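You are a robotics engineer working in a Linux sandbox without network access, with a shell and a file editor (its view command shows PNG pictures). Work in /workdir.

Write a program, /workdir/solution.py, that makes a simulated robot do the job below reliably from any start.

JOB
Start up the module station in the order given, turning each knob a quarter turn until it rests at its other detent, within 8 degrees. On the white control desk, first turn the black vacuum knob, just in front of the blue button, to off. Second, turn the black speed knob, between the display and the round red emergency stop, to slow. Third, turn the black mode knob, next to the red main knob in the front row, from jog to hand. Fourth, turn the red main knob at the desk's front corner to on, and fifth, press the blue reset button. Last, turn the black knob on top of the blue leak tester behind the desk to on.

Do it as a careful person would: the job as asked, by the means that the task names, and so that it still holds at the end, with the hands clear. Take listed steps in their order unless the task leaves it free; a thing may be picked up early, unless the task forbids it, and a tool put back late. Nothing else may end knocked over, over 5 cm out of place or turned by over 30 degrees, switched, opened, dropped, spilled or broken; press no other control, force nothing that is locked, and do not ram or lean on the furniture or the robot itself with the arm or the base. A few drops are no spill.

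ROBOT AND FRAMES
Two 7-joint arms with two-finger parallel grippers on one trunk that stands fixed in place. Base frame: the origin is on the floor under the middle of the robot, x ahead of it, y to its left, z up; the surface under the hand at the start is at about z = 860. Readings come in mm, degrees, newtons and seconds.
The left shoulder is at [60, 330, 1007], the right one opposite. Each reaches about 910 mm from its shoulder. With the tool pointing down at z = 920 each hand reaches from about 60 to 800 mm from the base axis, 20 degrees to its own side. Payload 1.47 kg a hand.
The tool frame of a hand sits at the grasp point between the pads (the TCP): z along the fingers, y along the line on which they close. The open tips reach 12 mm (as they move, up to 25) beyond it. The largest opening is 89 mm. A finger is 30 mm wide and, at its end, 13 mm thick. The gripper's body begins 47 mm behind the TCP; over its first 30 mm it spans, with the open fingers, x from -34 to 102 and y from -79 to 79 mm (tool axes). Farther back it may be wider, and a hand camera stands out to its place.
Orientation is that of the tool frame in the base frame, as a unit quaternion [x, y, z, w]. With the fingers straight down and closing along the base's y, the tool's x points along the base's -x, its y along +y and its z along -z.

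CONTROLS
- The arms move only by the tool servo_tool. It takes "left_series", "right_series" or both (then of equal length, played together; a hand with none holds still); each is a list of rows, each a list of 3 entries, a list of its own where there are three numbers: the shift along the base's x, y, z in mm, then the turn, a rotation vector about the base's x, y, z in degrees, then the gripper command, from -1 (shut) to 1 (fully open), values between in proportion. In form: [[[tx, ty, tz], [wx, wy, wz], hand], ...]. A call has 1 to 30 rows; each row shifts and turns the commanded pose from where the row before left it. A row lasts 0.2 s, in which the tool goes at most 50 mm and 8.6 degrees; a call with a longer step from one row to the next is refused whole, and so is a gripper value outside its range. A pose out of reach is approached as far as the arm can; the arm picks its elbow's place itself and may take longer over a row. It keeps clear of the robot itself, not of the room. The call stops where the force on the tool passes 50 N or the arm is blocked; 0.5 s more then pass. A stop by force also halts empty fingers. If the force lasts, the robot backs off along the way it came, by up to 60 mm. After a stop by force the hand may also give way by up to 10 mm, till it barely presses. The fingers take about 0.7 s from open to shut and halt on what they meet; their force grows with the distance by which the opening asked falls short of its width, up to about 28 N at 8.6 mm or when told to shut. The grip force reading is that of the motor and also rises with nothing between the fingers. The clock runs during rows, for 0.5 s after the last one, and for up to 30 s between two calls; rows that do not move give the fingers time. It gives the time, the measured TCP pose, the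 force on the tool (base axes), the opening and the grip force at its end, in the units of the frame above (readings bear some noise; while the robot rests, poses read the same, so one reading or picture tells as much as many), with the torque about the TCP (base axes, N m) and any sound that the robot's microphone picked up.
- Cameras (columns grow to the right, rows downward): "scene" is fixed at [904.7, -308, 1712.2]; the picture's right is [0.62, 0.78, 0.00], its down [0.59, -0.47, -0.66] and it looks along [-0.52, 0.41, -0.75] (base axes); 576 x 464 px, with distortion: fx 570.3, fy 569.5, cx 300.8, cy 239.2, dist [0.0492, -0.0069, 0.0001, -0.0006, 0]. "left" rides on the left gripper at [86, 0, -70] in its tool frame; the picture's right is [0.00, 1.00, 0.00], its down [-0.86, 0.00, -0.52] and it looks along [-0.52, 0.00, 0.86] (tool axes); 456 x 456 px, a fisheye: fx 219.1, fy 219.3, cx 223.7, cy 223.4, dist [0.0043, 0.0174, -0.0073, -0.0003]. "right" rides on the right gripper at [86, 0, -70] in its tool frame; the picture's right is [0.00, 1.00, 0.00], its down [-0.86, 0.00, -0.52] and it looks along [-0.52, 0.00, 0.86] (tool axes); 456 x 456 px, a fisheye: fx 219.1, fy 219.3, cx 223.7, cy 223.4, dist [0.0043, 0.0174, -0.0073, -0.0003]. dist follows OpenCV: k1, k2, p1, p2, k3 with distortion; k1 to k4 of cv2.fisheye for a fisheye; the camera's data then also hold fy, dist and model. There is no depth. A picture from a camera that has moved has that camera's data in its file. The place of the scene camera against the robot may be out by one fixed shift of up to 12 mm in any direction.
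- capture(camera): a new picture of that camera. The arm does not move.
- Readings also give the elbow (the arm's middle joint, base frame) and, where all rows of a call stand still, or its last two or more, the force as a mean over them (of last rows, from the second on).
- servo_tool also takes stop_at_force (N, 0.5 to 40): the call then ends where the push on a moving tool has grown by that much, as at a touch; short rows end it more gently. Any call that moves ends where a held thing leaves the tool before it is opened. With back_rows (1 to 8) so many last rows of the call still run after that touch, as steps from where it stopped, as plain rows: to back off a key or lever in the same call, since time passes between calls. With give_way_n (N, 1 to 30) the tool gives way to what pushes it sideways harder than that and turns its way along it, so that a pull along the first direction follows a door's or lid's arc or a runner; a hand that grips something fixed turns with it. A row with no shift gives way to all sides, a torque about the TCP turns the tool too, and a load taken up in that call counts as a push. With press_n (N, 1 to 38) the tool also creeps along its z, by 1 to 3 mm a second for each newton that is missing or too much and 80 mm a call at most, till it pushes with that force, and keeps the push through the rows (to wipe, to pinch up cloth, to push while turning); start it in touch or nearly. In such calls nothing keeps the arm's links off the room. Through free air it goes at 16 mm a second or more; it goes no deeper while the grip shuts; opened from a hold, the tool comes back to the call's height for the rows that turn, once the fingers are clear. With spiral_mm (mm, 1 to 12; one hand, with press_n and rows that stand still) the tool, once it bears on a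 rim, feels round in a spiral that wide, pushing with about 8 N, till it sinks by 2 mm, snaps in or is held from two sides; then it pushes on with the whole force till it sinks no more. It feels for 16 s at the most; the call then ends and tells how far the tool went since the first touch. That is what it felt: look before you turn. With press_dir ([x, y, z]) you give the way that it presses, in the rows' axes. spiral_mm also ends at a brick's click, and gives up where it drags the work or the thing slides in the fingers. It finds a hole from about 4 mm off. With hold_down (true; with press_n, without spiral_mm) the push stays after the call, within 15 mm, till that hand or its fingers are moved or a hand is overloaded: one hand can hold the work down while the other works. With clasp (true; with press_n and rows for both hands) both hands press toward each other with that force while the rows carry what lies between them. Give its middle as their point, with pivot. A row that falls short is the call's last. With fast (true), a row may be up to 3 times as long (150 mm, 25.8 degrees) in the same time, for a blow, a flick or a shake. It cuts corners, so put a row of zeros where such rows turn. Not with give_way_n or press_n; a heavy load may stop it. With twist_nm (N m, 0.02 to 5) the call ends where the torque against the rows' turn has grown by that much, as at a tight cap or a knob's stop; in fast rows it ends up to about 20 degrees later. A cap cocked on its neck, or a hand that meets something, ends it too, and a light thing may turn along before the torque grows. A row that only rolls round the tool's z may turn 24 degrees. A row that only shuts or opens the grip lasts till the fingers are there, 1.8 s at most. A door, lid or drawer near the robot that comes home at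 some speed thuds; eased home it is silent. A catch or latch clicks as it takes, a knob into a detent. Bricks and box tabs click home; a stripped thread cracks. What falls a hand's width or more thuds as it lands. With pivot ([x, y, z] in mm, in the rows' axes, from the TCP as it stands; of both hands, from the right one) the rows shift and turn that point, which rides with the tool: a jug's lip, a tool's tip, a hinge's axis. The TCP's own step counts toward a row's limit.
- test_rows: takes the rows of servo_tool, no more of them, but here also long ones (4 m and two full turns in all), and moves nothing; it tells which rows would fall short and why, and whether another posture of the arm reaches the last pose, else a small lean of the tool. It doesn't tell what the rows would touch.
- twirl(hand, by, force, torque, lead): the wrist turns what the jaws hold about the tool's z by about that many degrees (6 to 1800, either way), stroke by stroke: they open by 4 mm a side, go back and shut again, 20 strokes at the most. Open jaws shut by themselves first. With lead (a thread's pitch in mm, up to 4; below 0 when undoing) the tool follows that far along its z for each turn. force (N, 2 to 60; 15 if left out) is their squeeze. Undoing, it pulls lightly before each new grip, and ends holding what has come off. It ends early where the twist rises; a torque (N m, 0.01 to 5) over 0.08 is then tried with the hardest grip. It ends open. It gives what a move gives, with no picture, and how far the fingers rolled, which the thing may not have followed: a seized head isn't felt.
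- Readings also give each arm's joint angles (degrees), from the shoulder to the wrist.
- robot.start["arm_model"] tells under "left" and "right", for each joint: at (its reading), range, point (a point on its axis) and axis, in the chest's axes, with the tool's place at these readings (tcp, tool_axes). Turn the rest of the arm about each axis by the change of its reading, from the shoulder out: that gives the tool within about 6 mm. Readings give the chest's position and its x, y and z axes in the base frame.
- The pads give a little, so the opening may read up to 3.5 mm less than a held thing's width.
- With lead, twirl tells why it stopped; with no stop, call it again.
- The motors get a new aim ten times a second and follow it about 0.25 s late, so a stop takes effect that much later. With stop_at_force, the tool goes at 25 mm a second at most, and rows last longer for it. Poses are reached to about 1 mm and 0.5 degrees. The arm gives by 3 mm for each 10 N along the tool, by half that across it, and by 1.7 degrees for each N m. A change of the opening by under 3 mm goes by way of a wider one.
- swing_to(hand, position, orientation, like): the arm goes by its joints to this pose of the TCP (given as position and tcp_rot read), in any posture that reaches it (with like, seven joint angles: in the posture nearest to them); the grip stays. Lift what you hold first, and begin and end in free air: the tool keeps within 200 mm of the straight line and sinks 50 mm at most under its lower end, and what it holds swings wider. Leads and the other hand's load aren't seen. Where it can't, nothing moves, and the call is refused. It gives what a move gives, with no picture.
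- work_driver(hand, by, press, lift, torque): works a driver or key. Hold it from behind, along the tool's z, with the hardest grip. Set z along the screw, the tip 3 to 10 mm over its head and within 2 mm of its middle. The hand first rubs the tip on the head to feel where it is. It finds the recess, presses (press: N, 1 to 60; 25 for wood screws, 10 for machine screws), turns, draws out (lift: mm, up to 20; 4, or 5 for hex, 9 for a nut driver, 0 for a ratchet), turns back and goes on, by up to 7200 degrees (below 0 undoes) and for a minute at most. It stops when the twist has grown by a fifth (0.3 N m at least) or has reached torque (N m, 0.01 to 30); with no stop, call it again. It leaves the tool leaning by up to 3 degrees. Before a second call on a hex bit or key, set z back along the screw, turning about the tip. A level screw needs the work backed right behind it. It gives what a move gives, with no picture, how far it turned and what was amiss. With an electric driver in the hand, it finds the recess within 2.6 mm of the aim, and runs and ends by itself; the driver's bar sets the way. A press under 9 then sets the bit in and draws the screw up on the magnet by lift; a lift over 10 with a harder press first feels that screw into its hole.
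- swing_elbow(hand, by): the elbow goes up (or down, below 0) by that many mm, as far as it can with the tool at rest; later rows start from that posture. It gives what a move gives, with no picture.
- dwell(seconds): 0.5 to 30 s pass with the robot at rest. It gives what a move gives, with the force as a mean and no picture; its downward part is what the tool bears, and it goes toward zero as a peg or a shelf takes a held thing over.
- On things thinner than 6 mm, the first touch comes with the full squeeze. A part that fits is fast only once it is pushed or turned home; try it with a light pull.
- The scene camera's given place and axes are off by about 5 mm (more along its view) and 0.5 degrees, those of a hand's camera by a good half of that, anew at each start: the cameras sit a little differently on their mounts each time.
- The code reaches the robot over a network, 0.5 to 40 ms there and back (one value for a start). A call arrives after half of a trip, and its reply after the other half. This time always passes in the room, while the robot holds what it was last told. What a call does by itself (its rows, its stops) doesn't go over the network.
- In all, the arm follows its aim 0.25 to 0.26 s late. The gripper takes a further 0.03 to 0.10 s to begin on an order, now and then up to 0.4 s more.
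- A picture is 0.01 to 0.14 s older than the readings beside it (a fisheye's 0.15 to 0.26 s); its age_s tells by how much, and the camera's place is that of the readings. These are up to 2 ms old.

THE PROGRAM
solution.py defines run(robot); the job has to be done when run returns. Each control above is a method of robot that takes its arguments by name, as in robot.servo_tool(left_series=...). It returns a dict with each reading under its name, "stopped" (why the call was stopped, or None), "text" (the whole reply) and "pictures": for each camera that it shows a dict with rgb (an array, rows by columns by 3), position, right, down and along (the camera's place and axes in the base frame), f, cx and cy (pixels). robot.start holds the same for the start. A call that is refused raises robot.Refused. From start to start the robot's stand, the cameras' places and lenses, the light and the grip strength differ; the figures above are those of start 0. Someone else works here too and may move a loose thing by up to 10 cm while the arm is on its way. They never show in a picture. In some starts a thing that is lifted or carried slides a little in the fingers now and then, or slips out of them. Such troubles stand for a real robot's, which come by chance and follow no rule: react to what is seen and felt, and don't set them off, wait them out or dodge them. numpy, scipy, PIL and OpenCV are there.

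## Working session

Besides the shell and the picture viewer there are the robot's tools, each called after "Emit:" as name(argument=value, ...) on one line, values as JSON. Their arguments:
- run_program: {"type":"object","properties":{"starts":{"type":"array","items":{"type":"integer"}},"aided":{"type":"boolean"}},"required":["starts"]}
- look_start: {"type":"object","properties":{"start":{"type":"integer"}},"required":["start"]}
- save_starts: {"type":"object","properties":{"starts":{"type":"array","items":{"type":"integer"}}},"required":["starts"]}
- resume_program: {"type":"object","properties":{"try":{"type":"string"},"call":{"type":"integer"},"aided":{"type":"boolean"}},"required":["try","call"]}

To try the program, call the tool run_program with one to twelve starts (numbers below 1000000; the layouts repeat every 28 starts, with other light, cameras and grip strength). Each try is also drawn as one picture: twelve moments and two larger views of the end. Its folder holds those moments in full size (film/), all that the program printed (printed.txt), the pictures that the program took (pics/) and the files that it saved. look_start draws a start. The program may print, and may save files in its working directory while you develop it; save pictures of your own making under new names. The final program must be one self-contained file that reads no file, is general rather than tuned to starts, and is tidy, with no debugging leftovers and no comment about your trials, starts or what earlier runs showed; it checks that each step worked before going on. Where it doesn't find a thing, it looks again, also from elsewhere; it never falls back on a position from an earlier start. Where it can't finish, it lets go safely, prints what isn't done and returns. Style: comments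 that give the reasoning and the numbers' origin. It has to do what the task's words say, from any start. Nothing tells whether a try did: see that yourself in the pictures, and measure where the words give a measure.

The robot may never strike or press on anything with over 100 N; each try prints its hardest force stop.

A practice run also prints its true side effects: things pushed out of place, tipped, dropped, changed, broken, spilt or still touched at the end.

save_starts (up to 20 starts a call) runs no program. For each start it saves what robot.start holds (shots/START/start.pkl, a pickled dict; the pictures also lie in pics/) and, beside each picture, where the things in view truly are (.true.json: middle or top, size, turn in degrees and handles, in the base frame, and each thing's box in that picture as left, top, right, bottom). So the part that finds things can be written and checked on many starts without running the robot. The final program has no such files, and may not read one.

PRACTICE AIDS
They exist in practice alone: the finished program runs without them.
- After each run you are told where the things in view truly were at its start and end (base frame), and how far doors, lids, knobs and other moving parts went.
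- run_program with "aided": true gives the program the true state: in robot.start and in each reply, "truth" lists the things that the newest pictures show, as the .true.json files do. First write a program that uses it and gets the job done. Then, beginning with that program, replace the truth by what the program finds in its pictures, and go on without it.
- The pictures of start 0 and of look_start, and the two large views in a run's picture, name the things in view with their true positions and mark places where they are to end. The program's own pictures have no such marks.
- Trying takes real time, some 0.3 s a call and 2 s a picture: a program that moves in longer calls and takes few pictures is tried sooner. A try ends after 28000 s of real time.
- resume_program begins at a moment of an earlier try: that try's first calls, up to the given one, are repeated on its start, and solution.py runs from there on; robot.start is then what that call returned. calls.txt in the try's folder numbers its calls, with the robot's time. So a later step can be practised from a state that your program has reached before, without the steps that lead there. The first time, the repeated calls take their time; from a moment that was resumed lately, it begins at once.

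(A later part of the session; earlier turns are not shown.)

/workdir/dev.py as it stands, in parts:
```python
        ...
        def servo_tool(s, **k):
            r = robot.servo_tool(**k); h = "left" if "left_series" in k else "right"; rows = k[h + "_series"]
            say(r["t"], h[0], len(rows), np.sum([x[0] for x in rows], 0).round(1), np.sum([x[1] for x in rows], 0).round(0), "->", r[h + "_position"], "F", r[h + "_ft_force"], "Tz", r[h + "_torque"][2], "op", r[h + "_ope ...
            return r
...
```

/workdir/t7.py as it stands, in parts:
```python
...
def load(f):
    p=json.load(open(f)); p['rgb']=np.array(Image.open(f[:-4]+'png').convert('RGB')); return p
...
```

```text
truly, at the start (base frame, mm): vacuum switch middle [465.0, 96.0, 927.0], turned to 90.0 degrees (shut 0.0, open 90.0); speed switch middle [600.0, 44.0, 927.0], turned to 90.0 degrees (shut 0.0, open 90.0); mode switch middle [465.0, 31.0, 927.0], turned to 0.0 degrees (shut 0.0, open 90.0); main switch middle [465.0, -34.0, 927.0], turned to 0.0 degrees (shut 0.0, open 90.0); reset button middle [547.0, 100.0, 923.0], slid to -0.0 (shut 0.0, open 4.0); leak tester switch middle [780.0, 60.0, 1022.0], turned to 0.0 degrees (shut 0.0, open 90.0); swing across button middle [465.0, 155.0, 923.0], slid to -0.0 (shut 0.0, open 4.0); lower button middle [465.0, 210.0, 923.0], slid to -0.0 (shut 0.0, open 4.0); battery pack middle [682.0, -160.0, 1124.0], turned -90.0 degrees; teal pack release button middle [680.0, -183.0, 1125.0], turned to -0.0 degrees (shut 0.0, open 8.0); knurled nut middle [510.0, -225.0, 901.0], turned -90.0 degrees; jog right button middle [498.0, 264.0, 923.0], slid to -0.0 (shut 0.0, open 4.0); swing square button middle [535.0, 155.0, 923.0], slid to -0.0 (shut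 0.0, open 4.0); emergency stop button middle [588.0, -29.0, 944.0], slid to 0.0 (shut 0.0, open 8.0); raise button middle [535.0, 210.0, 923.0], slid to -0.0 (shut 0.0, open 4.0); jog front button middle [465.0, 317.0, 923.0], slid to -0.0 (shut 0.0, open 4.0)
truly, at the end (base frame, mm): vacuum switch middle [465.0, 96.0, 927.0], turned to -0.0 degrees (shut 0.0, open 90.0); speed switch middle [600.0, 44.0, 927.0], turned to -0.0 degrees (shut 0.0, open 90.0); mode switch middle [465.0, 31.0, 927.0], turned to 90.0 degrees (shut 0.0, open 90.0); main switch middle [465.0, -34.0, 927.0], turned to 90.0 degrees (shut 0.0, open 90.0); reset button middle [547.0, 100.0, 923.0], slid to -0.0 (shut 0.0, open 4.0); leak tester switch middle [780.0, 60.0, 1022.0], turned to 89.9 degrees (shut 0.0, open 90.0); swing across button middle [465.0, 155.0, 923.0], slid to -0.0 (shut 0.0, open 4.0); lower button middle [465.0, 210.0, 923.0], slid to -0.0 (shut 0.0, open 4.0); jog right button middle [498.0, 264.0, 923.0], slid to -0.0 (shut 0.0, open 4.0); swing square button middle [535.0, 155.0, 923.0], slid to -0.0 (shut 0.0, open 4.0); raise button middle [535.0, 210.0, 923.0], slid to -0.0 (shut 0.0, open 4.0); jog front button middle [465.0, 317.0, 923.0], slid to -0.0 (shut 0.0, open 4.0); jog back button middle [535.0, 317.0, 923.0], slid to -0.0 (shut 0.0, open 4.0); jog left button middle [498.0, 370.0, 923.0], slid to -0.0 (shut 0.0, open 4.0); emergency stop button middle [588.0, -29.0, 944.0], slid to 0.0 (shut 0.0, open 8.0); knurled nut middle [510.0, -225.0, 901.0], turned -90.0 degrees
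truly, parts that move: vacuum switch turns from 0 (shut) to 90 (open) degrees: 90 at the start, -0 to 90 on the way, -0 at the end; speed switch turns from 0 (shut) to 90 (open) degrees: 90 at the start, -0 to 90 on the way, -0 at the end; mode switch turns from 0 (shut) to 90 (open) degrees: 0 at the start, 0 to 90 on the way, 90 at the end; main switch turns from 0 (shut) to 90 (open) degrees: 0 at the start, 0 to 90 on the way, 90 at the end; reset button slides from 0 (shut) to 4 (open) mm: -0 at the start, -0 to 4 on the way, -0 at the end; leak tester switch turns from 0 (shut) to 90 (open) degrees: 0 at the start, 0 to 89.9 on the way, 89.9 at the end; swing across button slides from 0 (shut) to 4 (open) mm: -0 at the start, -0 to -0 on the way, -0 at the end; lower button slides from 0 (shut) to 4 (open) mm: -0 at the start, -0 to -0 on the way, -0 at the end
Done: vacuum knob to off
Done: speed knob to slow
Done: mode knob to hand
Done: main knob to on
Done: press reset
Done: leak tester to on

start 1003: the program ran to its end; ended at 148 s after 103 calls; force stops 0; side effects: none; picture: runs/011_start1003/film.png
truly, at the start (base frame, mm): vacuum switch middle [465.0, 96.0, 927.0], turned to 90.0 degrees (shut 0.0, open 90.0); speed switch middle [600.0, 44.0, 927.0], turned to 90.0 degrees (shut 0.0, open 90.0); mode switch middle [465.0, 31.0, 927.0], turned to 0.0 degrees (shut 0.0, open 90.0); main switch middle [465.0, -34.0, 927.0], turned to 0.0 degrees (shut 0.0, open 90.0); reset button middle [547.0, 100.0, 923.0], slid to -0.0 (shut 0.0, open 4.0); leak tester switch middle [780.0, 60.0, 1022.0], turned to 0.0 degrees (shut 0.0, open 90.0); lower button middle [465.0, 210.0, 923.0], slid to -0.0 (shut 0.0, open 4.0);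 swing across button middle [465.0, 155.0, 923.0], slid to -0.0 (shut 0.0, open 4.0); jog front button middle [465.0, 317.0, 923.0], slid to -0.0 (shut 0.0, open 4.0); jog right button middle [498.0, 264.0, 923.0], slid to -0.0 (shut 0.0, open 4.0); raise button middle [535.0, 210.0, 923.0], slid to -0.0 (shut 0.0, open 4.0); swing square button middle [535.0, 155.0, 923.0], slid to -0.0 (shut 0.0, open 4.0); jog left button middle [498.0, 370.0, 923.0], slid to -0.0 (shut 0.0, open 4.0); jog back button middle [535.0, 317.0, 923.0], slid to -0.0 (shut 0.0, open 4.0); battery pack middle [682.0, -160.0, 1124.0], turned -90.0 degrees; teal pack release button middle [680.0, -183.0, 1125.0], turned to -0.0 degrees (shut 0.0, open 8.0)
truly, at the end (base frame, mm): vacuum switch middle [465.0, 96.0, 927.0], turned to -0.0 degrees (shut 0.0, open 90.0); speed switch middle [600.0, 44.0, 927.0], turned to -0.0 degrees (shut 0.0, open 90.0); mode switch middle [465.0, 31.0, 927.0], turned to 90.0 degrees (shut 0.0, open 90.0); main switch middle [465.0, -34.0, 927.0], turned to 90.0 degrees (shut 0.0, open 90.0); reset button middle [547.0, 100.0, 923.0], slid to -0.0 (shut 0.0, open 4.0); leak tester switch middle [780.0, 60.0, 1022.0], turned to 90.0 degrees (shut 0.0, open 90.0); lower button middle [465.0, 210.0, 923.0], slid to -0.0 (shut 0.0, open 4.0); swing across button middle [465.0, 155.0, 923.0], slid to -0.0 (shut 0.0, open 4.0); jog front button middle [465.0, 317.0, 923.0], slid to -0.0 (shut 0.0, open 4.0); jog right button middle [498.0, 264.0, 923.0], slid to -0.0 (shut 0.0, open 4.0); raise button middle [535.0, 210.0, 923.0], slid to -0.0 (shut 0.0, open 4.0); swing square button middle [535.0, 155.0, 923.0], slid to -0.0 (shut 0.0, open 4.0); jog left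 button middle [498.0, 370.0, 923.0], slid to -0.0 (shut 0.0, open 4.0); jog back button middle [535.0, 317.0, 923.0], slid to -0.0 (shut 0.0, open 4.0); terminal cover middle [570.0, 507.0, 989.0], turned -90.0 degrees; teal pack release button middle [680.0, -183.0, 1125.0], turned to -0.0 degrees (shut 0.0, open 8.0)
truly, parts that move: vacuum switch turns from 0 (shut) to 90 (open) degrees: 90 at the start, -0 to 90 on the way, -0 at the end; speed switch turns from 0 (shut) to 90 (open) degrees: 90 at the start, -0 to 90 on the way, -0 at the end; mode switch turns from 0 (shut) to 90 (open) degrees: 0 at the start, 0 to 90 on the way, 90 at the end; main switch turns from 0 (shut) to 90 (open) degrees: 0 at the start, 0 to 90 on the way, 90 at the end; reset button slides from 0 (shut) to 4 (open) mm: -0 at the start, -0 to 4 on the way, -0 at the end; leak tester switch turns from 0 (shut) to 90 (open) degrees: 0 at the start, 0 to 90 on the way, 90 at the end; lower button slides from 0 (shut) to 4 (open) mm: -0 at the start, -0 to -0 on the way, -0 at the end; swing across button slides from 0 (shut) to 4 (open) mm: -0 at the start, -0 to -0 on the way, -0 at the end
Done: vacuum knob to off
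Done: speed knob to slow
Done: mode knob to hand
Done: main knob to on
Done: press reset
Done: leak tester to on

start 2518: the program ran to its end; ended at 142 s after 99 calls; force stops 0; side effects: none; picture: runs/011_start2518/film.png
truly, at the start (base frame, mm): vacuum switch middle [465.0, 96.0, 927.0], turned to 90.0 degrees (shut 0.0, open 90.0); speed switch middle [600.0, 44.0, 927.0], turned to 90.0 degrees (shut 0.0, open 90.0); mode switch middle [465.0, 31.0, 927.0], turned to 0.0 degrees (shut 0.0, open 90.0); main switch middle [465.0, -34.0, 927.0], turned to 0.0 degrees (shut 0.0, open 90.0); reset button middle [547.0, 100.0, 923.0], slid to -0.0 (shut 0.0, open 4.0); leak tester switch middle [780.0, 60.0, 1022.0], turned to 0.0 degrees (shut 0.0, open 90.0); battery pack middle [682.0, -160.0, 1124.0], turned -90.0 degrees; emergency stop button middle [588.0, -29.0, 944.0], slid to 0.0 (shut 0.0, open 8.0); knurled nut middle [510.0, -225.0, 901.0], turned -90.0 degrees; cordless nutrunner middle [680.0, -160.0, 986.0], turned -90.0 degrees; swing across button middle [465.0, 155.0, 923.0], slid to -0.0 (shut 0.0, open 4.0); lower button middle [465.0, 210.0, 923.0], slid to -0.0 (shut 0.0, open 4.0); swing square button middle [535.0, 155.0, 923.0], slid to -0.0 (shut 0.0, open 4.0); jog front button middle [465.0, 317.0, 923.0], slid to -0.0 (shut 0.0, open 4.0); jog right button middle [498.0, 264.0, 923.0], slid to -0.0 (shut 0.0, open 4.0); raise button middle [535.0, 210.0, 923.0], slid to -0.0 (shut 0.0, open 4.0)
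truly, at the end (base frame, mm): vacuum switch middle [465.0, 96.0, 927.0], turned to -0.0 degrees (shut 0.0, open 90.0); speed switch middle [600.0, 44.0, 927.0], turned to -0.0 degrees (shut 0.0, open 90.0); mode switch middle [465.0, 31.0, 927.0], turned to 90.0 degrees (shut 0.0, open 90.0); main switch middle [465.0, -34.0, 927.0], turned to 90.0 degrees (shut 0.0, open 90.0); reset button middle [547.0, 100.0, 923.0], slid to -0.0 (shut 0.0, open 4.0); leak tester switch middle [780.0, 60.0, 1022.0], turned to 90.0 degrees (shut 0.0, open 90.0); lower button middle [465.0, 210.0, 923.0], slid to -0.0 (shut 0.0, open 4.0); swing across button middle [465.0, 155.0, 923.0], slid to -0.0 (shut 0.0, open 4.0); jog front button middle [465.0, 317.0, 923.0], slid to -0.0 (shut 0.0, open 4.0); jog right button middle [498.0, 264.0, 923.0], slid to -0.0 (shut 0.0, open 4.0); raise button middle [535.0, 210.0, 923.0], slid to -0.0 (shut 0.0, open 4.0); swing square button middle [535.0, 155.0, 923.0], slid to -0.0 (shut 0.0, open 4.0); jog back button middle [535.0, 317.0, 923.0], slid to -0.0 (shut 0.0, open 4.0); knurled nut middle [510.0, -225.0, 901.0], turned -90.0 degrees; jog left button middle [498.0, 370.0, 923.0], slid to -0.0 (shut 0.0, open 4.0); teal pack release button middle [680.0, -183.0, 1125.0], turned to -0.0 degrees (shut 0.0, open 8.0)
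truly, parts that move: vacuum switch turns from 0 (shut) to 90 (open) degrees: 90 at the start, -0 to 90 on the way, -0 at the end; speed switch turns from 0 (shut) to 90 (open) degrees: 90 at the start, -0 to 90 on the way, -0 at the end; mode switch turns from 0 (shut) to 90 (open) degrees: 0 at the start, 0 to 90 on the way, 90 at the end; main switch turns from 0 (shut) to 90 (open) degrees: 0 at the start, 0 to 90 on the way, 90 at the end; reset button slides from 0 (shut) to 4 (open) mm: -0 at the start, -0 to 4 on the way, -0 at the end; leak tester switch turns from 0 (shut) to 90 (open) degrees: 0 at the start, 0 to 90 on the way, 90 at the end; emergency stop button slides from 0 (shut) to 8 (open) mm: 0 at the start, 0 to 0 on the way, 0 at the end; swing across button slides from 0 (shut) to 4 (open) mm: -0 at the start, -0 to -0 on the way, -0 at the end
Done: vacuum knob to off
Done: speed knob to slow
Done: mode knob to hand
Done: main knob to on
Done: press reset
Done: leak tester to on

start 7791: the program ran to its end; ended at 140 s after 96 calls; force stops 0; side effects: none; picture: runs/011_start7791/film.png
truly, at the start (base frame, mm): vacuum switch middle [465.0, 96.0, 927.0], turned to 90.0 degrees (shut 0.0, open 90.0); speed switch middle [600.0, 44.0, 927.0], turned to 90.0 degrees (shut 0.0, open 90.0); mode switch middle [465.0, 31.0, 927.0], turned to 0.0 degrees (shut 0.0, open 90.0); main switch middle [465.0, -34.0, 927.0], turned to 0.0 degrees (shut 0.0, open 90.0); reset button middle [547.0, 100.0, 923.0], slid to -0.0 (shut 0.0, open 4.0); leak tester switch middle [780.0, 60.0, 1022.0], turned to 0.0 degrees (shut 0.0, open 90.0); lower button middle [465.0, 210.0, 923.0], slid to -0.0 (shut 0.0, open 4.0);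 swing across button middle [465.0, 155.0, 923.0], slid to -0.0 (shut 0.0, open 4.0); jog right button middle [498.0, 264.0, 923.0], slid to -0.0 (shut 0.0, open 4.0); jog front button middle [465.0, 317.0, 923.0], slid to -0.0 (shut 0.0, open 4.0); raise button middle [535.0, 210.0, 923.0], slid to -0.0 (shut 0.0, open 4.0); swing square button middle [535.0, 155.0, 923.0], slid to -0.0 (shut 0.0, open 4.0); jog back button middle [535.0, 317.0, 923.0], slid to -0.0 (shut 0.0, open 4.0); jog left button middle [498.0, 370.0, 923.0], slid to -0.0 (shut 0.0, open 4.0); battery pack middle [682.0, -160.0, 1124.0], turned -90.0 degrees; emergency stop button middle [588.0, -29.0, 944.0], slid to 0.0 (shut 0.0, open 8.0)
truly, at the end (base frame, mm): vacuum switch middle [465.0, 96.0, 927.0], turned to -0.0 degrees (shut 0.0, open 90.0); speed switch middle [600.0, 44.0, 927.0], turned to -0.0 degrees (shut 0.0, open 90.0); mode switch middle [465.0, 31.0, 927.0], turned to 90.0 degrees (shut 0.0, open 90.0); main switch middle [465.0, -34.0, 927.0], turned to 90.0 degrees (shut 0.0, open 90.0); reset button middle [547.0, 100.0, 923.0], slid to -0.0 (shut 0.0, open 4.0); leak tester switch middle [780.0, 60.0, 1022.0], turned to 90.0 degrees (shut 0.0, open 90.0); lower button middle [465.0, 210.0, 923.0], slid to -0.0 (shut 0.0, open 4.0); swing across button middle [465.0, 155.0, 923.0], slid to -0.0 (shut 0.0, open 4.0); jog right button middle [498.0, 264.0, 923.0], slid to -0.0 (shut 0.0, open 4.0); jog front button middle [465.0, 317.0, 923.0], slid to -0.0 (shut 0.0, open 4.0); raise button middle [535.0, 210.0, 923.0], slid to -0.0 (shut 0.0, open 4.0); swing square button middle [535.0, 155.0, 923.0], slid to -0.0 (shut 0.0, open 4.0); jog back button middle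 [535.0, 317.0, 923.0], slid to -0.0 (shut 0.0, open 4.0); jog left button middle [498.0, 370.0, 923.0], slid to -0.0 (shut 0.0, open 4.0); knurled nut middle [510.0, -225.0, 901.0], turned -90.0 degrees; teal pack release button middle [680.0, -183.0, 1125.0], turned to -0.0 degrees (shut 0.0, open 8.0)
truly, parts that move: vacuum switch turns from 0 (shut) to 90 (open) degrees: 90 at the start, -0 to 90 on the way, -0 at the end; speed switch turns from 0 (shut) to 90 (open) degrees: 90 at the start, -0 to 90 on the way, -0 at the end; mode switch turns from 0 (shut) to 90 (open) degrees: 0 at the start, 0 to 90 on the way, 90 at the end; main switch turns from 0 (shut) to 90 (open) degrees: 0 at the start, 0 to 90 on the way, 90 at the end; reset button slides from 0 (shut) to 4 (open) mm: -0 at the start, -0 to 4 on the way, -0 at the end; leak tester switch turns from 0 (shut) to 90 (open) degrees: 0 at the start, 0 to 90 on the way, 90 at the end; lower button slides from 0 (shut) to 4 (open) mm: -0 at the start, -0 to -0 on the way, -0 at the end; swing across button slides from 0 (shut) to 4 (open) mm: -0 at the start, -0 to -0 on the way, -0 at the end
Done: vacuum knob to off
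Done: speed knob to slow
Done: mode knob to hand
Done: main knob to on
Done: press reset
Done: leak tester to on

start 15433: the program ran to its end; ended at 148 s after 103 calls; force stops 0; side effects: none; picture: runs/011_start15433/film.png
truly, at the start (base frame, mm): vacuum switch middle [465.0, 96.0, 927.0], turned to 90.0 degrees (shut 0.0, open 90.0); speed switch middle [600.0, 44.0, 927.0], turned to 90.0 degrees (shut 0.0, open 90.0); mode switch middle [465.0, 31.0, 927.0], turned to 0.0 degrees (shut 0.0, open 90.0); main switch middle [465.0, -34.0, 927.0], turned to 0.0 degrees (shut 0.0, open 90.0); reset button middle [547.0, 100.0, 923.0], slid to -0.0 (shut 0.0, open 4.0); leak tester switch middle [780.0, 60.0, 1022.0], turned to 0.0 degrees (shut 0.0, open 90.0); swing across button middle [465.0, 155.0, 923.0], slid to -0.0 (shut 0.0, open 4.0); lower button middle [465.0, 210.0, 923.0], slid to -0.0 (shut 0.0, open 4.0); jog right button middle [498.0, 264.0, 923.0], slid to -0.0 (shut 0.0, open 4.0); jog front button middle [465.0, 317.0, 923.0], slid to -0.0 (shut 0.0, open 4.0); swing square button middle [535.0, 155.0, 923.0], slid to -0.0 (shut 0.0, open 4.0); raise button middle [535.0, 210.0, 923.0], slid to -0.0 (shut 0.0, open 4.0); battery pack middle [682.0, -160.0, 1124.0], turned -90.0 degrees; jog back button middle [535.0, 317.0, 923.0], slid to -0.0 (shut 0.0, open 4.0); jog left button middle [498.0, 370.0, 923.0], slid to -0.0 (shut 0.0, open 4.0); emergency stop button middle [588.0, -29.0, 944.0], slid to 0.0 (shut 0.0, open 8.0)
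truly, at the end (base frame, mm): vacuum switch middle [465.0, 96.0, 927.0], turned to -0.0 degrees (shut 0.0, open 90.0); speed switch middle [600.0, 44.0, 927.0], turned to -0.0 degrees (shut 0.0, open 90.0); mode switch middle [465.0, 31.0, 927.0], turned to 90.0 degrees (shut 0.0, open 90.0); main switch middle [465.0, -34.0, 927.0], turned to 90.0 degrees (shut 0.0, open 90.0); reset button middle [547.0, 100.0, 923.0], slid to -0.0 (shut 0.0, open 4.0); leak tester switch middle [780.0, 60.0, 1022.0], turned to 88.7 degrees (shut 0.0, open 90.0); swing across button middle [465.0, 155.0, 923.0], slid to -0.0 (shut 0.0, open 4.0); lower button middle [465.0, 210.0, 923.0], slid to -0.0 (shut 0.0, open 4.0); jog right button middle [498.0, 264.0, 923.0], slid to -0.0 (shut 0.0, open 4.0); jog front button middle [465.0, 317.0, 923.0], slid to -0.0 (shut 0.0, open 4.0); swing square button middle [535.0, 155.0, 923.0], slid to -0.0 (shut 0.0, open 4.0); raise button middle [535.0, 210.0, 923.0], slid to -0.0 (shut 0.0, open 4.0); jog back button middle [535.0, 317.0, 923.0], slid to -0.0 (shut 0.0, open 4.0); jog left button middle [498.0, 370.0, 923.0], slid to -0.0 (shut 0.0, open 4.0); teal pack release button middle [680.0, -183.0, 1125.0], turned to -0.0 degrees (shut 0.0, open 8.0); knurled nut middle [510.0, -225.0, 901.0], turned -90.0 degrees
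truly, parts that move: vacuum switch turns from 0 (shut) to 90 (open) degrees: 90 at the start, -0 to 90 on the way, -0 at the end; speed switch turns from 0 (shut) to 90 (open) degrees: 90 at the start, -0 to 90 on the way, -0 at the end; mode switch turns from 0 (shut) to 90 (open) degrees: 0 at the start, 0 to 90 on the way, 90 at the end; main switch turns from 0 (shut) to 90 (open) degrees: 0 at the start, 0 to 90 on the way, 90 at the end; reset button slides from 0 (shut) to 4 (open) mm: -0 at the start, -0 to 4 on the way, -0 at the end; leak tester switch turns from 0 (shut) to 90 (open) degrees: 0 at the start, 0 to 88.7 on the way, 88.7 at the end; swing across button slides from 0 (shut) to 4 (open) mm: -0 at the start, -0 to -0 on the way, -0 at the end; lower button slides from 0 (shut) to 4 (open) mm: -0 at the start, -0 to -0 on the way, -0 at the end
Done: vacuum knob to off
Done: speed knob to slow
Done: mode knob to hand
Done: main knob to on
Done: press reset
Done: leak tester to on

start 48020: the program ran to its end; ended at 147 s after 101 calls; force stops 0; side effects: none; picture: runs/011_start48020/film.png
truly, at the start (base frame, mm): vacuum switch middle [465.0, 46.0, 927.0], turned to 90.0 degrees (shut 0.0, open 90.0); speed switch middle [600.0, -6.0, 927.0], turned to 90.0 degrees (shut 0.0, open 90.0); mode switch middle [465.0, -19.0, 927.0], turned to 0.0 degrees (shut 0.0, open 90.0); main switch middle [465.0, -84.0, 927.0], turned to 0.0 degrees (shut 0.0, open 90.0); reset button middle [547.0, 50.0, 923.0], slid to -0.0 (shut 0.0, open 4.0); leak tester switch middle [780.0, 10.0, 1022.0], turned to 0.0 degrees (shut 0.0, open 90.0); lower button middle [465.0, 160.0, 923.0], slid to -0.0 (shut 0.0, open 4.0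); swing across button middle [465.0, 105.0, 923.0], slid to -0.0 (shut 0.0, open 4.0); jog right button middle [498.0, 214.0, 923.0], slid to -0.0 (shut 0.0, open 4.0); jog front button middle [465.0, 267.0, 923.0], slid to -0.0 (shut 0.0, open 4.0); battery pack middle [682.0, -210.0, 1124.0], turned -90.0 degrees; raise button middle [535.0, 160.0, 923.0], slid to -0.0 (shut 0.0, open 4.0); swing square button middle [535.0, 105.0, 923.0], slid to -0.0 (shut 0.0, open 4.0); jog back button middle [535.0, 267.0, 923.0], slid to -0.0 (shut 0.0, open 4.0); jog left button middle [498.0, 320.0, 923.0], slid to -0.0 (shut 0.0, open 4.0); emergency stop button middle [588.0, -79.0, 944.0], slid to 0.0 (shut 0.0, open 8.0)
truly, at the end (base frame, mm): vacuum switch middle [465.0, 46.0, 927.0], turned to -0.0 degrees (shut 0.0, open 90.0); speed switch middle [600.0, -6.0, 927.0], turned to -0.0 degrees (shut 0.0, open 90.0); mode switch middle [465.0, -19.0, 927.0], turned to 89.9 degrees (shut 0.0, open 90.0); main switch middle [465.0, -84.0, 927.0], turned to 90.0 degrees (shut 0.0, open 90.0); reset button middle [547.0, 50.0, 923.0], slid to -0.0 (shut 0.0, open 4.0); leak tester switch middle [780.0, 10.0, 1022.0], turned to 88.0 degrees (shut 0.0, open 90.0); lower button middle [465.0, 160.0, 923.0], slid to -0.0 (shut 0.0, open 4.0); swing across button middle [465.0, 105.0, 923.0], slid to -0.0 (shut 0.0, open 4.0); jog right button middle [498.0, 214.0, 923.0], slid to -0.0 (shut 0.0, open 4.0); jog front button middle [465.0, 267.0, 923.0], slid to -0.0 (shut 0.0, open 4.0); raise button middle [535.0, 160.0, 923.0], slid to -0.0 (shut 0.0, open 4.0); swing square button middle [535.0, 105.0, 923.0], slid to -0.0 (shut 0.0, open 4.0); jog back button middle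 [535.0, 267.0, 923.0], slid to -0.0 (shut 0.0, open 4.0); jog left button middle [498.0, 320.0, 923.0], slid to -0.0 (shut 0.0, open 4.0); knurled nut middle [510.0, -275.0, 901.0], turned -90.0 degrees; emergency stop button middle [588.0, -79.0, 944.0], slid to 0.0 (shut 0.0, open 8.0)
truly, parts that move: vacuum switch turns from 0 (shut) to 90 (open) degrees: 90 at the start, -0 to 90 on the way, -0 at the end; speed switch turns from 0 (shut) to 90 (open) degrees: 90 at the start, -0 to 90 on the way, -0 at the end; mode switch turns from 0 (shut) to 90 (open) degrees: 0 at the start, 0 to 90 on the way, 89.9 at the end; main switch turns from 0 (shut) to 90 (open) degrees: 0 at the start, 0 to 90 on the way, 90 at the end; reset button slides from 0 (shut) to 4 (open) mm: -0 at the start, -0 to 4 on the way, -0 at the end; leak tester switch turns from 0 (shut) to 90 (open) degrees: 0 at the start, 0 to 88 on the way, 88 at the end; lower button slides from 0 (shut) to 4 (open) mm: -0 at the start, -0 to -0 on the way, -0 at the end; swing across button slides from 0 (shut) to 4 (open) mm: -0 at the start, -0 to -0 on the way, -0 at the end
Done: vacuum knob to off
Done: speed knob to slow
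Done: mode knob to hand
Done: main knob to on
Done: press reset
Done: leak tester to on

start 133337: the program ran to its end; ended at 145 s after 96 calls; force stops 0; side effects: none; picture: runs/011_start133337/film.png
truly, at the start (base frame, mm): vacuum switch middle [465.0, 146.0, 927.0], turned to 90.0 degrees (shut 0.0, open 90.0); speed switch middle [600.0, 94.0, 927.0], turned to 90.0 degrees (shut 0.0, open 90.0); mode switch middle [465.0, 81.0, 927.0], turned to 0.0 degrees (shut 0.0, open 90.0); main switch middle [465.0, 16.0, 927.0], turned to 0.0 degrees (shut 0.0, open 90.0); reset button middle [547.0, 150.0, 923.0], slid to -0.0 (shut 0.0, open 4.0); leak tester switch middle [780.0, 110.0, 1022.0], turned to 0.0 degrees (shut 0.0, open 90.0); battery pack middle [682.0, -110.0, 1124.0], turned -90.0 degrees; emergency stop button middle [588.0, 21.0, 944.0], slid to 0.0 (shut 0.0, open 8.0); knurled nut middle [510.0, -175.0, 901.0], turned -90.0 degrees; cordless nutrunner middle [680.0, -110.0, 986.0], turned -90.0 degrees; swing across button middle [465.0, 205.0, 923.0], slid to -0.0 (shut 0.0, open 4.0); swing square button middle [535.0, 205.0, 923.0], slid to -0.0 (shut 0.0, open 4.0); lower button middle [465.0, 260.0, 923.0], slid to -0.0 (shut 0.0, open 4.0); raise button middle [535.0, 260.0, 923.0], slid to -0.0 (shut 0.0, open 4.0)
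truly, at the end (base frame, mm): vacuum switch middle [465.0, 146.0, 927.0], turned to -0.0 degrees (shut 0.0, open 90.0); speed switch middle [600.0, 94.0, 927.0], turned to -0.0 degrees (shut 0.0, open 90.0); mode switch middle [465.0, 81.0, 927.0], turned to 90.0 degrees (shut 0.0, open 90.0); main switch middle [465.0, 16.0, 927.0], turned to 90.0 degrees (shut 0.0, open 90.0); reset button middle [547.0, 150.0, 923.0], slid to -0.0 (shut 0.0, open 4.0); leak tester switch middle [780.0, 110.0, 1022.0], turned to 90.0 degrees (shut 0.0, open 90.0); swing across button middle [465.0, 205.0, 923.0], slid to -0.0 (shut 0.0, open 4.0); lower button middle [465.0, 260.0, 923.0], slid to -0.0 (shut 0.0, open 4.0); knurled nut middle [510.0, -175.0, 901.0], turned -90.0 degrees; teal pack release button middle [680.0, -133.0, 1125.0], turned to -0.0 degrees (shut 0.0, open 8.0)
truly, parts that move: vacuum switch turns from 0 (shut) to 90 (open) degrees: 90 at the start, -0 to 90 on the way, -0 at the end; speed switch turns from 0 (shut) to 90 (open) degrees: 90 at the start, -0 to 90 on the way, -0 at the end; mode switch turns from 0 (shut) to 90 (open) degrees: 0 at the start, 0 to 90 on the way, 90 at the end; main switch turns from 0 (shut) to 90 (open) degrees: 0 at the start, 0 to 90 on the way, 90 at the end; reset button slides from 0 (shut) to 4 (open) mm: -0 at the start, -0 to 4 on the way, -0 at the end; leak tester switch turns from 0 (shut) to 90 (open) degrees: 0 at the start, 0 to 90 on the way, 90 at the end; emergency stop button slides from 0 (shut) to 8 (open) mm: 0 at the start, 0 to 0 on the way, 0 at the end; swing across button slides from 0 (shut) to 4 (open) mm: -0 at the start, -0 to -0 on the way, -0 at the end
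Done: vacuum knob to off
Done: speed knob to slow
Done: mode knob to hand
Done: main knob to on
Done: press reset
Done: leak tester to on

start 560003: the program ran to its end; ended at 50 s after 31 calls; force stops 0; side effects: none; picture: runs/011_start560003/film.png
truly, at the start (base frame, mm): vacuum switch middle [465.0, 46.0, 927.0], turned to 90.0 degrees (shut 0.0, open 90.0); speed switch middle [600.0, -6.0, 927.0], turned to 90.0 degrees (shut 0.0, open 90.0); mode switch middle [465.0, -19.0, 927.0], turned to 0.0 degrees (shut 0.0, open 90.0); main switch middle [465.0, -84.0, 927.0], turned to 0.0 degrees (shut 0.0, open 90.0); reset button middle [547.0, 50.0, 923.0], slid to -0.0 (shut 0.0, open 4.0); leak tester switch middle [780.0, 10.0, 1022.0], turned to 0.0 degrees (shut 0.0, open 90.0); jog front button middle [465.0, 267.0, 923.0], slid to -0.0 (shut 0.0, open 4.0); lower button middle [465.0, 160.0, 923.0], slid to -0.0 (shut 0.0, open 4.0); jog right button middle [498.0, 214.0, 923.0], slid to -0.0 (shut 0.0, open 4.0); swing across button middle [465.0, 105.0, 923.0], slid to -0.0 (shut 0.0, open 4.0); jog left button middle [498.0, 320.0, 923.0], slid to -0.0 (shut 0.0, open 4.0); jog back button middle [535.0, 267.0, 923.0], slid to -0.0 (shut 0.0, open 4.0); raise button middle [535.0, 160.0, 923.0], slid to -0.0 (shut 0.0, open 4.0); swing square button middle [535.0, 105.0, 923.0], slid to -0.0 (shut 0.0, open 4.0); terminal cover middle [570.0, 457.0, 989.0], turned -90.0 degrees; battery pack middle [682.0, -210.0, 1124.0], turned -90.0 degrees
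truly, at the end (base frame, mm): vacuum switch middle [465.0, 46.0, 927.0], turned to -0.0 degrees (shut 0.0, open 90.0); speed switch middle [600.0, -6.0, 927.0], turned to 90.0 degrees (shut 0.0, open 90.0); mode switch middle [465.0, -19.0, 927.0], turned to 0.0 degrees (shut 0.0, open 90.0); main switch middle [465.0, -84.0, 927.0], turned to 0.0 degrees (shut 0.0, open 90.0); reset button middle [547.0, 50.0, 923.0], slid to -0.0 (shut 0.0, open 4.0); leak tester switch middle [780.0, 10.0, 1022.0], turned to 0.0 degrees (shut 0.0, open 90.0); jog front button middle [465.0, 267.0, 923.0], slid to -0.0 (shut 0.0, open 4.0); lower button middle [465.0, 160.0, 923.0], slid to -0.0 (shut 0.0, open 4.0); jog right button middle [498.0, 214.0, 923.0], slid to -0.0 (shut 0.0, open 4.0); swing across button middle [465.0, 105.0, 923.0], slid to -0.0 (shut 0.0, open 4.0); jog left button middle [498.0, 320.0, 923.0], slid to -0.0 (shut 0.0, open 4.0); jog back button middle [535.0, 267.0, 923.0], slid to -0.0 (shut 0.0, open 4.0); raise button middle [535.0, 160.0, 923.0], slid to -0.0 (shut 0.0, open 4.0); swing square button middle [535.0, 105.0, 923.0], slid to -0.0 (shut 0.0, open 4.0); terminal cover middle [570.0, 457.0, 989.0], turned -90.0 degrees; teal pack release button middle [680.0, -233.0, 1125.0], turned to -0.0 degrees (shut 0.0, open 8.0)
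truly, parts that move: vacuum switch turns from 0 (shut) to 90 (open) degrees: 90 at the start, -0 to 90 on the way, -0 at the end; speed switch turns from 0 (shut) to 90 (open) degrees: 90 at the start, 90 to 90 on the way, 90 at the end; mode switch turns from 0 (shut) to 90 (open) degrees: 0 at the start, 0 to 0 on the way, 0 at the end; main switch turns from 0 (shut) to 90 (open) degrees: 0 at the start, 0 to 0 on the way, 0 at the end; reset button slides from 0 (shut) to 4 (open) mm: -0 at the start, -0 to -0 on the way, -0 at the end; leak tester switch turns from 0 (shut) to 90 (open) degrees: 0 at the start, 0 to 0 on the way, 0 at the end; jog front button slides from 0 (shut) to 4 (open) mm: -0 at the start, -0 to -0 on the way, -0 at the end; lower button slides from 0 (shut) to 4 (open) mm: -0 at the start, -0 to -0 on the way, -0 at the end
Done: vacuum knob to off
Stopped, because the left hand can't get to [ 601.   -7. 1010.]: it falls short. Not done: speed knob to slow, mode knob to hand, main knob to on, press reset, leak tester to on

start 904512: the program ran to its end; ended at 145 s after 97 calls; force stops 0; side effects: none; picture: runs/011_start904512/film.png
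truly, at the start (base frame, mm): vacuum switch middle [465.0, 46.0, 927.0], turned to 90.0 degrees (shut 0.0, open 90.0); speed switch middle [600.0, -6.0, 927.0], turned to 90.0 degrees (shut 0.0, open 90.0); mode switch middle [465.0, -19.0, 927.0], turned to 0.0 degrees (shut 0.0, open 90.0); main switch middle [465.0, -84.0, 927.0], turned to 0.0 degrees (shut 0.0, open 90.0); reset button middle [547.0, 50.0, 923.0], slid to -0.0 (shut 0.0, open 4.0); leak tester switch middle [780.0, 10.0, 1022.0], turned to 0.0 degrees (shut 0.0, open 90.0); lower button middle [465.0, 160.0, 923.0], slid to -0.0 (shut 0.0, open 4.0); swing across button middle [465.0, 105.0, 923.0], slid to -0.0 (shut 0.0, open 4.0); battery pack middle [682.0, -210.0, 1124.0], turned -90.0 degrees; jog right button middle [498.0, 214.0, 923.0], slid to -0.0 (shut 0.0, open 4.0); teal pack release button middle [680.0, -233.0, 1125.0], turned to -0.0 degrees (shut 0.0, open 8.0); jog front button middle [465.0, 267.0, 923.0], slid to -0.0 (shut 0.0, open 4.0); raise button middle [535.0, 160.0, 923.0], slid to -0.0 (shut 0.0, open 4.0); swing square button middle [535.0, 105.0, 923.0], slid to -0.0 (shut 0.0, open 4.0); emergency stop button middle [588.0, -79.0, 944.0], slid to 0.0 (shut 0.0, open 8.0); jog back button middle [535.0, 267.0, 923.0], slid to -0.0 (shut 0.0, open 4.0)
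truly, at the end (base frame, mm): vacuum switch middle [465.0, 46.0, 927.0], turned to -0.0 degrees (shut 0.0, open 90.0); speed switch middle [600.0, -6.0, 927.0], turned to -0.0 degrees (shut 0.0, open 90.0); mode switch middle [465.0, -19.0, 927.0], turned to 90.0 degrees (shut 0.0, open 90.0); main switch middle [465.0, -84.0, 927.0], turned to 90.0 degrees (shut 0.0, open 90.0); reset button middle [547.0, 50.0, 923.0], slid to -0.0 (shut 0.0, open 4.0); leak tester switch middle [780.0, 10.0, 1022.0], turned to 87.3 degrees (shut 0.0, open 90.0); lower button middle [465.0, 160.0, 923.0], slid to -0.0 (shut 0.0, open 4.0); swing across button middle [465.0, 105.0, 923.0], slid to -0.0 (shut 0.0, open 4.0); jog right button middle [498.0, 214.0, 923.0], slid to -0.0 (shut 0.0, open 4.0); jog front button middle [465.0, 267.0, 923.0], slid to -0.0 (shut 0.0, open 4.0); raise button middle [535.0, 160.0, 923.0], slid to -0.0 (shut 0.0, open 4.0); swing square button middle [535.0, 105.0, 923.0], slid to -0.0 (shut 0.0, open 4.0); jog back button middle [535.0, 267.0, 923.0], slid to -0.0 (shut 0.0, open 4.0); jog left button middle [498.0, 320.0, 923.0], slid to -0.0 (shut 0.0, open 4.0); teal pack release button middle [680.0, -233.0, 1125.0], turned to -0.0 degrees (shut 0.0, open 8.0); knurled nut middle [510.0, -275.0, 901.0], turned -90.0 degrees
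truly, parts that move: vacuum switch turns from 0 (shut) to 90 (open) degrees: 90 at the start, -0 to 90 on the way, -0 at the end; speed switch turns from 0 (shut) to 90 (open) degrees: 90 at the start, -0 to 90 on the way, -0 at the end; mode switch turns from 0 (shut) to 90 (open) degrees: 0 at the start, 0 to 90 on the way, 90 at the end; main switch turns from 0 (shut) to 90 (open) degrees: 0 at the start, 0 to 90 on the way, 90 at the end; reset button slides from 0 (shut) to 4 (open) mm: -0 at the start, -0 to 4 on the way, -0 at the end; leak tester switch turns from 0 (shut) to 90 (open) degrees: 0 at the start, 0 to 87.3 on the way, 87.3 at the end; lower button slides from 0 (shut) to 4 (open) mm: -0 at the start, -0 to -0 on the way, -0 at the end; swing across button slides from 0 (shut) to 4 (open) mm: -0 at the start, -0 to -0 on the way, -0 at the end
Done: vacuum knob to off
Done: speed knob to slow
Done: mode knob to hand
Done: main knob to on
Done: press reset
Done: leak tester to on
```

```bash
cd /workdir && tail -12 runs/011_start560003/calls.txt | cut -c1-200; cat > solution.py <<'E'
import numpy as np
def run(robot):
    s=robot.start
    print({k:s[k] for k in s if k.startswith("left_")}); print(s.get("text","")[:600])
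    print(s.get("arm_model",{}).get("left",{}).get("range"))
E
python - <<'E'
import pickle,glob,numpy as np
print(pickle.load(open('shots/0/start.pkl','rb'))['arm_model']['left']['range'])
Q=np.array([pickle.load(open(f,'rb'))['left_joint angles'] for f in glob.glob('shots/*/start.pkl')]); print(Q.min(0),Q.max(0))
E
```

```text
20 34.6 s capture
21 37.1 s servo_tool
22 37.1 s capture
23 39.7 s servo_tool
24 39.7 s capture
25 42.8 s servo_tool
26 43.5 s servo_tool
27 44.2 s servo_tool
28 44.9 s servo_tool
29 45.6 s servo_tool
30 48.7 s servo_tool
31 49.6 s servo_tool
[[-175.0, 175.0], [-116.0, 118.0], [-175.0, 175.0], [-3.0, 181.0], [-175.0, 175.0], [-95.0, 178.0], [-175.0, 175.0]]
[  33.6  -38.6  -44.2   78.2  -23.1  102.4 -147.6] [ 100.2  -12.8    4.4  108.3    1.5  123.9 -127.6]
```

View /workdir/runs/011_start560003/film.png

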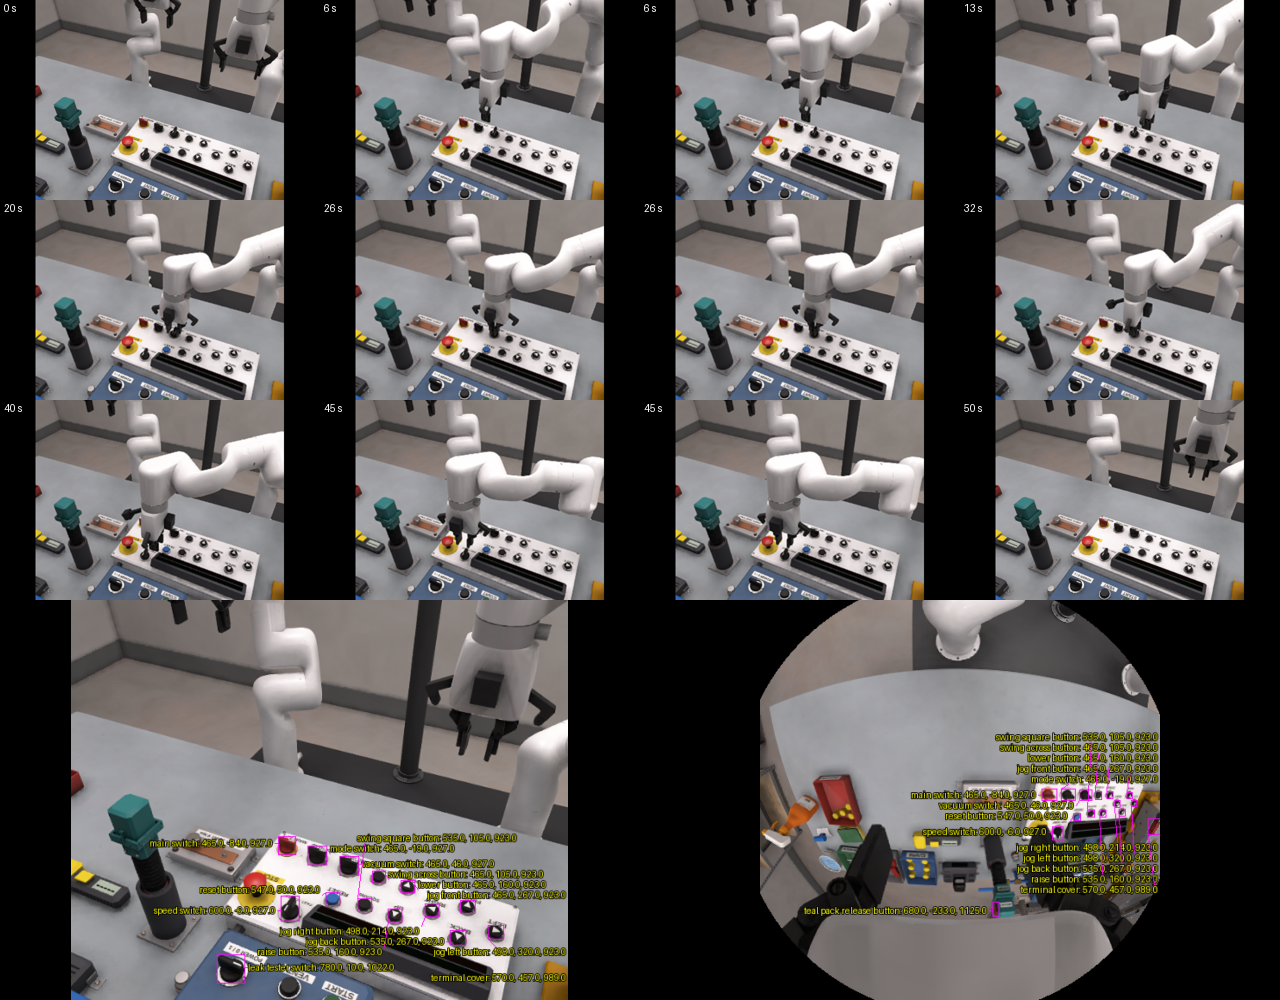

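```bash
cd /workdir && cat > solution.py <<'E'
import numpy as np
from scipy.spatial.transform import Rotation as R
def show(tag,s): print(tag,s["left_position"],R.from_quat(s["left_tcp_rot"]).apply([0,0,1]).round(2),s["left_joint angles"],s["left_elbow"],s.get("stopped"))
def run(robot):
    s=robot.start; show("at",s); print(s["text"][:260])
    def rows(s):
        d=np.array([601,-7,1010.])-s["left_position"]; w=(R.from_quat([0,1,0,0])*R.from_quat(s["left_tcp_rot"]).inv()).as_rotvec(degrees=True)
        return [[(d/2).tolist(),(w/2).tolist(),-0.33]]*2
    print(robot.test_rows(left_series=rows(s))["text"][:400])
    s=robot.swing_elbow(hand="left",by=150); show("up",s); print(s["text"][:200])
    s=robot.servo_tool(left_series=rows(s)); show("go",s)
    s=robot.swing_elbow(hand="left",by=150); show("up",s); print(s["text"][:200])
E
python - <<'E'
import pickle,glob,numpy as np
for f in sorted(glob.glob('shots/*/start.pkl'))[::6]:
    s=pickle.load(open(f,'rb')); print(f[6:9],s['left_position'],s['left_joint angles'],s['left_elbow'])
E
```

```text
0/s [292.0, 131.8, 1266.8] [44.6, -19.9, -2.6, 85.3, -1.0, 114.6, -138.3] [27.5, 366.2, 1301.6]
103 [336.7, 200.3, 1276.5] [100.2, -31.4, -39.3, 80.4, -23.1, 122.6, -127.6] [111.7, 442.7, 1277.6]
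109 [290.1, 136.3, 1286.7] [51.2, -18.0, -7.2, 79.3, -2.5, 118.6, -136.9] [38.7, 364.0, 1302.6]
114 [336.3, 199.9, 1282.2] [73.2, -22.1, -29.4, 79.7, -12.3, 119.2, -140.5] [64.2, 400.9, 1294.8]
12/ [279.2, 157.3, 1283.8] [49.4, -22.1, -6.6, 83.2, -2.8, 118.8, -138.1] [22.9, 379.8, 1299.3]
18/ [333.5, 205.5, 1217.1] [71.9, -32.0, -27.3, 99.2, -14.9, 109.3, -136.8] [48.9, 446.9, 1279.8]
23/ [354.9, 165.5, 1220.2] [84.4, -26.7, -35.4, 93.2, -16.0, 108.5, -133.2] [79.9, 425.3, 1289.9]
29/ [328.9, 212.2, 1282.1] [76.2, -25.3, -30.0, 81.2, -14.4, 120.3, -138.7] [67.4, 418.6, 1289.5]
6/s [320.1, 225.7, 1190.1] [68.2, -38.3, -25.1, 108.1, -15.9, 106.8, -136.8] [25.6, 470.3, 1269.7]
```

Emit:
resume_program(try="runs/011_start560003", call=28)

```text
start 560003: the program ran to its end; ended at 47 s after 4 calls; force stops 0; side effects: none; picture: runs/012_start560003/film.png
truly, at the start (base frame, mm): vacuum switch middle [465.0, 46.0, 927.0], turned to 90.0 degrees (shut 0.0, open 90.0); speed switch middle [600.0, -6.0, 927.0], turned to 90.0 degrees (shut 0.0, open 90.0); mode switch middle [465.0, -19.0, 927.0], turned to 0.0 degrees (shut 0.0, open 90.0); main switch middle [465.0, -84.0, 927.0], turned to 0.0 degrees (shut 0.0, open 90.0); reset button middle [547.0, 50.0, 923.0], slid to -0.0 (shut 0.0, open 4.0); leak tester switch middle [780.0, 10.0, 1022.0], turned to 0.0 degrees (shut 0.0, open 90.0); jog front button middle [465.0, 267.0, 923.0], slid to -0.0 (shut 0.0, open 4.0); lower button middle [465.0, 160.0, 923.0], slid to -0.0 (shut 0.0, open 4.0); jog right button middle [498.0, 214.0, 923.0], slid to -0.0 (shut 0.0, open 4.0); swing across button middle [465.0, 105.0, 923.0], slid to -0.0 (shut 0.0, open 4.0); jog left button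 middle [498.0, 320.0, 923.0], slid to -0.0 (shut 0.0, open 4.0); jog back button middle [535.0, 267.0, 923.0], slid to -0.0 (shut 0.0, open 4.0); raise button middle [535.0, 160.0, 923.0], slid to -0.0 (shut 0.0, open 4.0); swing square button middle [535.0, 105.0, 923.0], slid to -0.0 (shut 0.0, open 4.0); terminal cover middle [570.0, 457.0, 989.0], turned -90.0 degrees; battery pack middle [682.0, -210.0, 1124.0], turned -90.0 degrees
truly, at the end (base frame, mm): vacuum switch middle [465.0, 46.0, 927.0], turned to -0.0 degrees (shut 0.0, open 90.0); speed switch middle [600.0, -6.0, 927.0], turned to 90.0 degrees (shut 0.0, open 90.0); mode switch middle [465.0, -19.0, 927.0], turned to 0.0 degrees (shut 0.0, open 90.0); main switch middle [465.0, -84.0, 927.0], turned to 0.0 degrees (shut 0.0, open 90.0); reset button middle [547.0, 50.0, 923.0], slid to -0.0 (shut 0.0, open 4.0); leak tester switch middle [780.0, 10.0, 1022.0], turned to 0.0 degrees (shut 0.0, open 90.0); emergency stop button middle [588.0, -79.0, 944.0], slid to 0.0 (shut 0.0, open 8.0); swing square button middle [535.0, 105.0, 923.0], slid to -0.0 (shut 0.0, open 4.0); vent button middle [770.0, 90.0, 1018.0], slid to -0.0 (shut 0.0, open 4.0); swing across button middle [465.0, 105.0, 923.0], slid to -0.0 (shut 0.0, open 4.0); raise button middle [535.0, 160.0, 923.0], slid to -0.0 (shut 0.0, open 4.0); cordless nutrunner middle [680.0, -210.0, 986.0], turned -90.0 degrees; leak test start button middle [770.0, 150.0, 1018.0], slid to -0.0 (shut 0.0, open 4.0); lower button middle [465.0, 160.0, 923.0], slid to -0.0 (shut 0.0, open 4.0); steel blanking cap middle [765.0, -110.0, 878.0], turned -90.0 degrees; battery pack middle [682.0, -210.0, 1124.0], turned -90.0 degrees
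truly, parts that move: vacuum switch turns from 0 (shut) to 90 (open) degrees: 90 at the start, -0 to 90 on the way, -0 at the end; speed switch turns from 0 (shut) to 90 (open) degrees: 90 at the start, 90 to 90 on the way, 90 at the end; mode switch turns from 0 (shut) to 90 (open) degrees: 0 at the start, 0 to 0 on the way, 0 at the end; main switch turns from 0 (shut) to 90 (open) degrees: 0 at the start, 0 to 0 on the way, 0 at the end; reset button slides from 0 (shut) to 4 (open) mm: -0 at the start, -0 to -0 on the way, -0 at the end; leak tester switch turns from 0 (shut) to 90 (open) degrees: 0 at the start, 0 to 0 on the way, 0 at the end; jog front button slides from 0 (shut) to 4 (open) mm: -0 at the start, -0 to -0 on the way, -0 at the end; lower button slides from 0 (shut) to 4 (open) mm: -0 at the start, -0 to -0 on the way, -0 at the end
at [600.5, -2.5, 1010.2] [ 0.01 -0.02 -1.  ] [174.9, -59.7, -94.2, 59.8, -61.3, 100.6, -120.4] [318.8, 302.1, 1149.8] None
t: 44.7
left_position: [600.5, -2.5, 1010.2]
left_tcp_rot: [-0.027, 1.0, -0.008, 0.003]
left_ft_force: [-0.2, -0.1, 0.9]
left_torque: [0.0, 0.02, 0.0]
left_opening: 29.5
left_grip_force: 0.0
left_joint angles: [174.9, -59.7, -94.2, 59.8, -61.3, 100.6, -120.4]

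every row is in reach
up [600.5, -2.5, 1010.1] [ 0.01 -0.02 -1.  ] [174.9, -59.7, -94.2, 59.8, -61.3, 100.6, -120.4] [318.8, 302.1, 1149.8] None
t: 45.5
left_position: [600.5, -2.5, 1010.1]
left_tcp_rot: [-0.027, 1.0, -0.008, 0.003]
left_ft_force: [0.0, 0.8, -0.1]
left_torque: [-0.01, 0.03, -0.01]
left_opening: 29.5
left_grip_force: 0.1
left_j
go [600.4, -2.6, 1009.8] [ 0.   -0.01 -1.  ] [175.1, -61.0, -92.2, 59.3, -63.4, 101.9, -121.1] [322.4, 300.1, 1145.9] None
up [600.9, -2.4, 1009.7] [ 0.   -0.01 -1.  ] [175.3, -59.6, -94.7, 59.3, -61.1, 100.7, -121.6] [316.8, 299.5, 1150.5] None
t: 47.2
left_position: [600.9, -2.4, 1009.7]
left_tcp_rot: [-0.018, 1.0, -0.006, 0.002]
left_ft_force: [-0.4, -0.3, 0.1]
left_torque: [0.05, -0.05, -0.02]
left_opening: 29.5
left_grip_force: 0.0
left_
```

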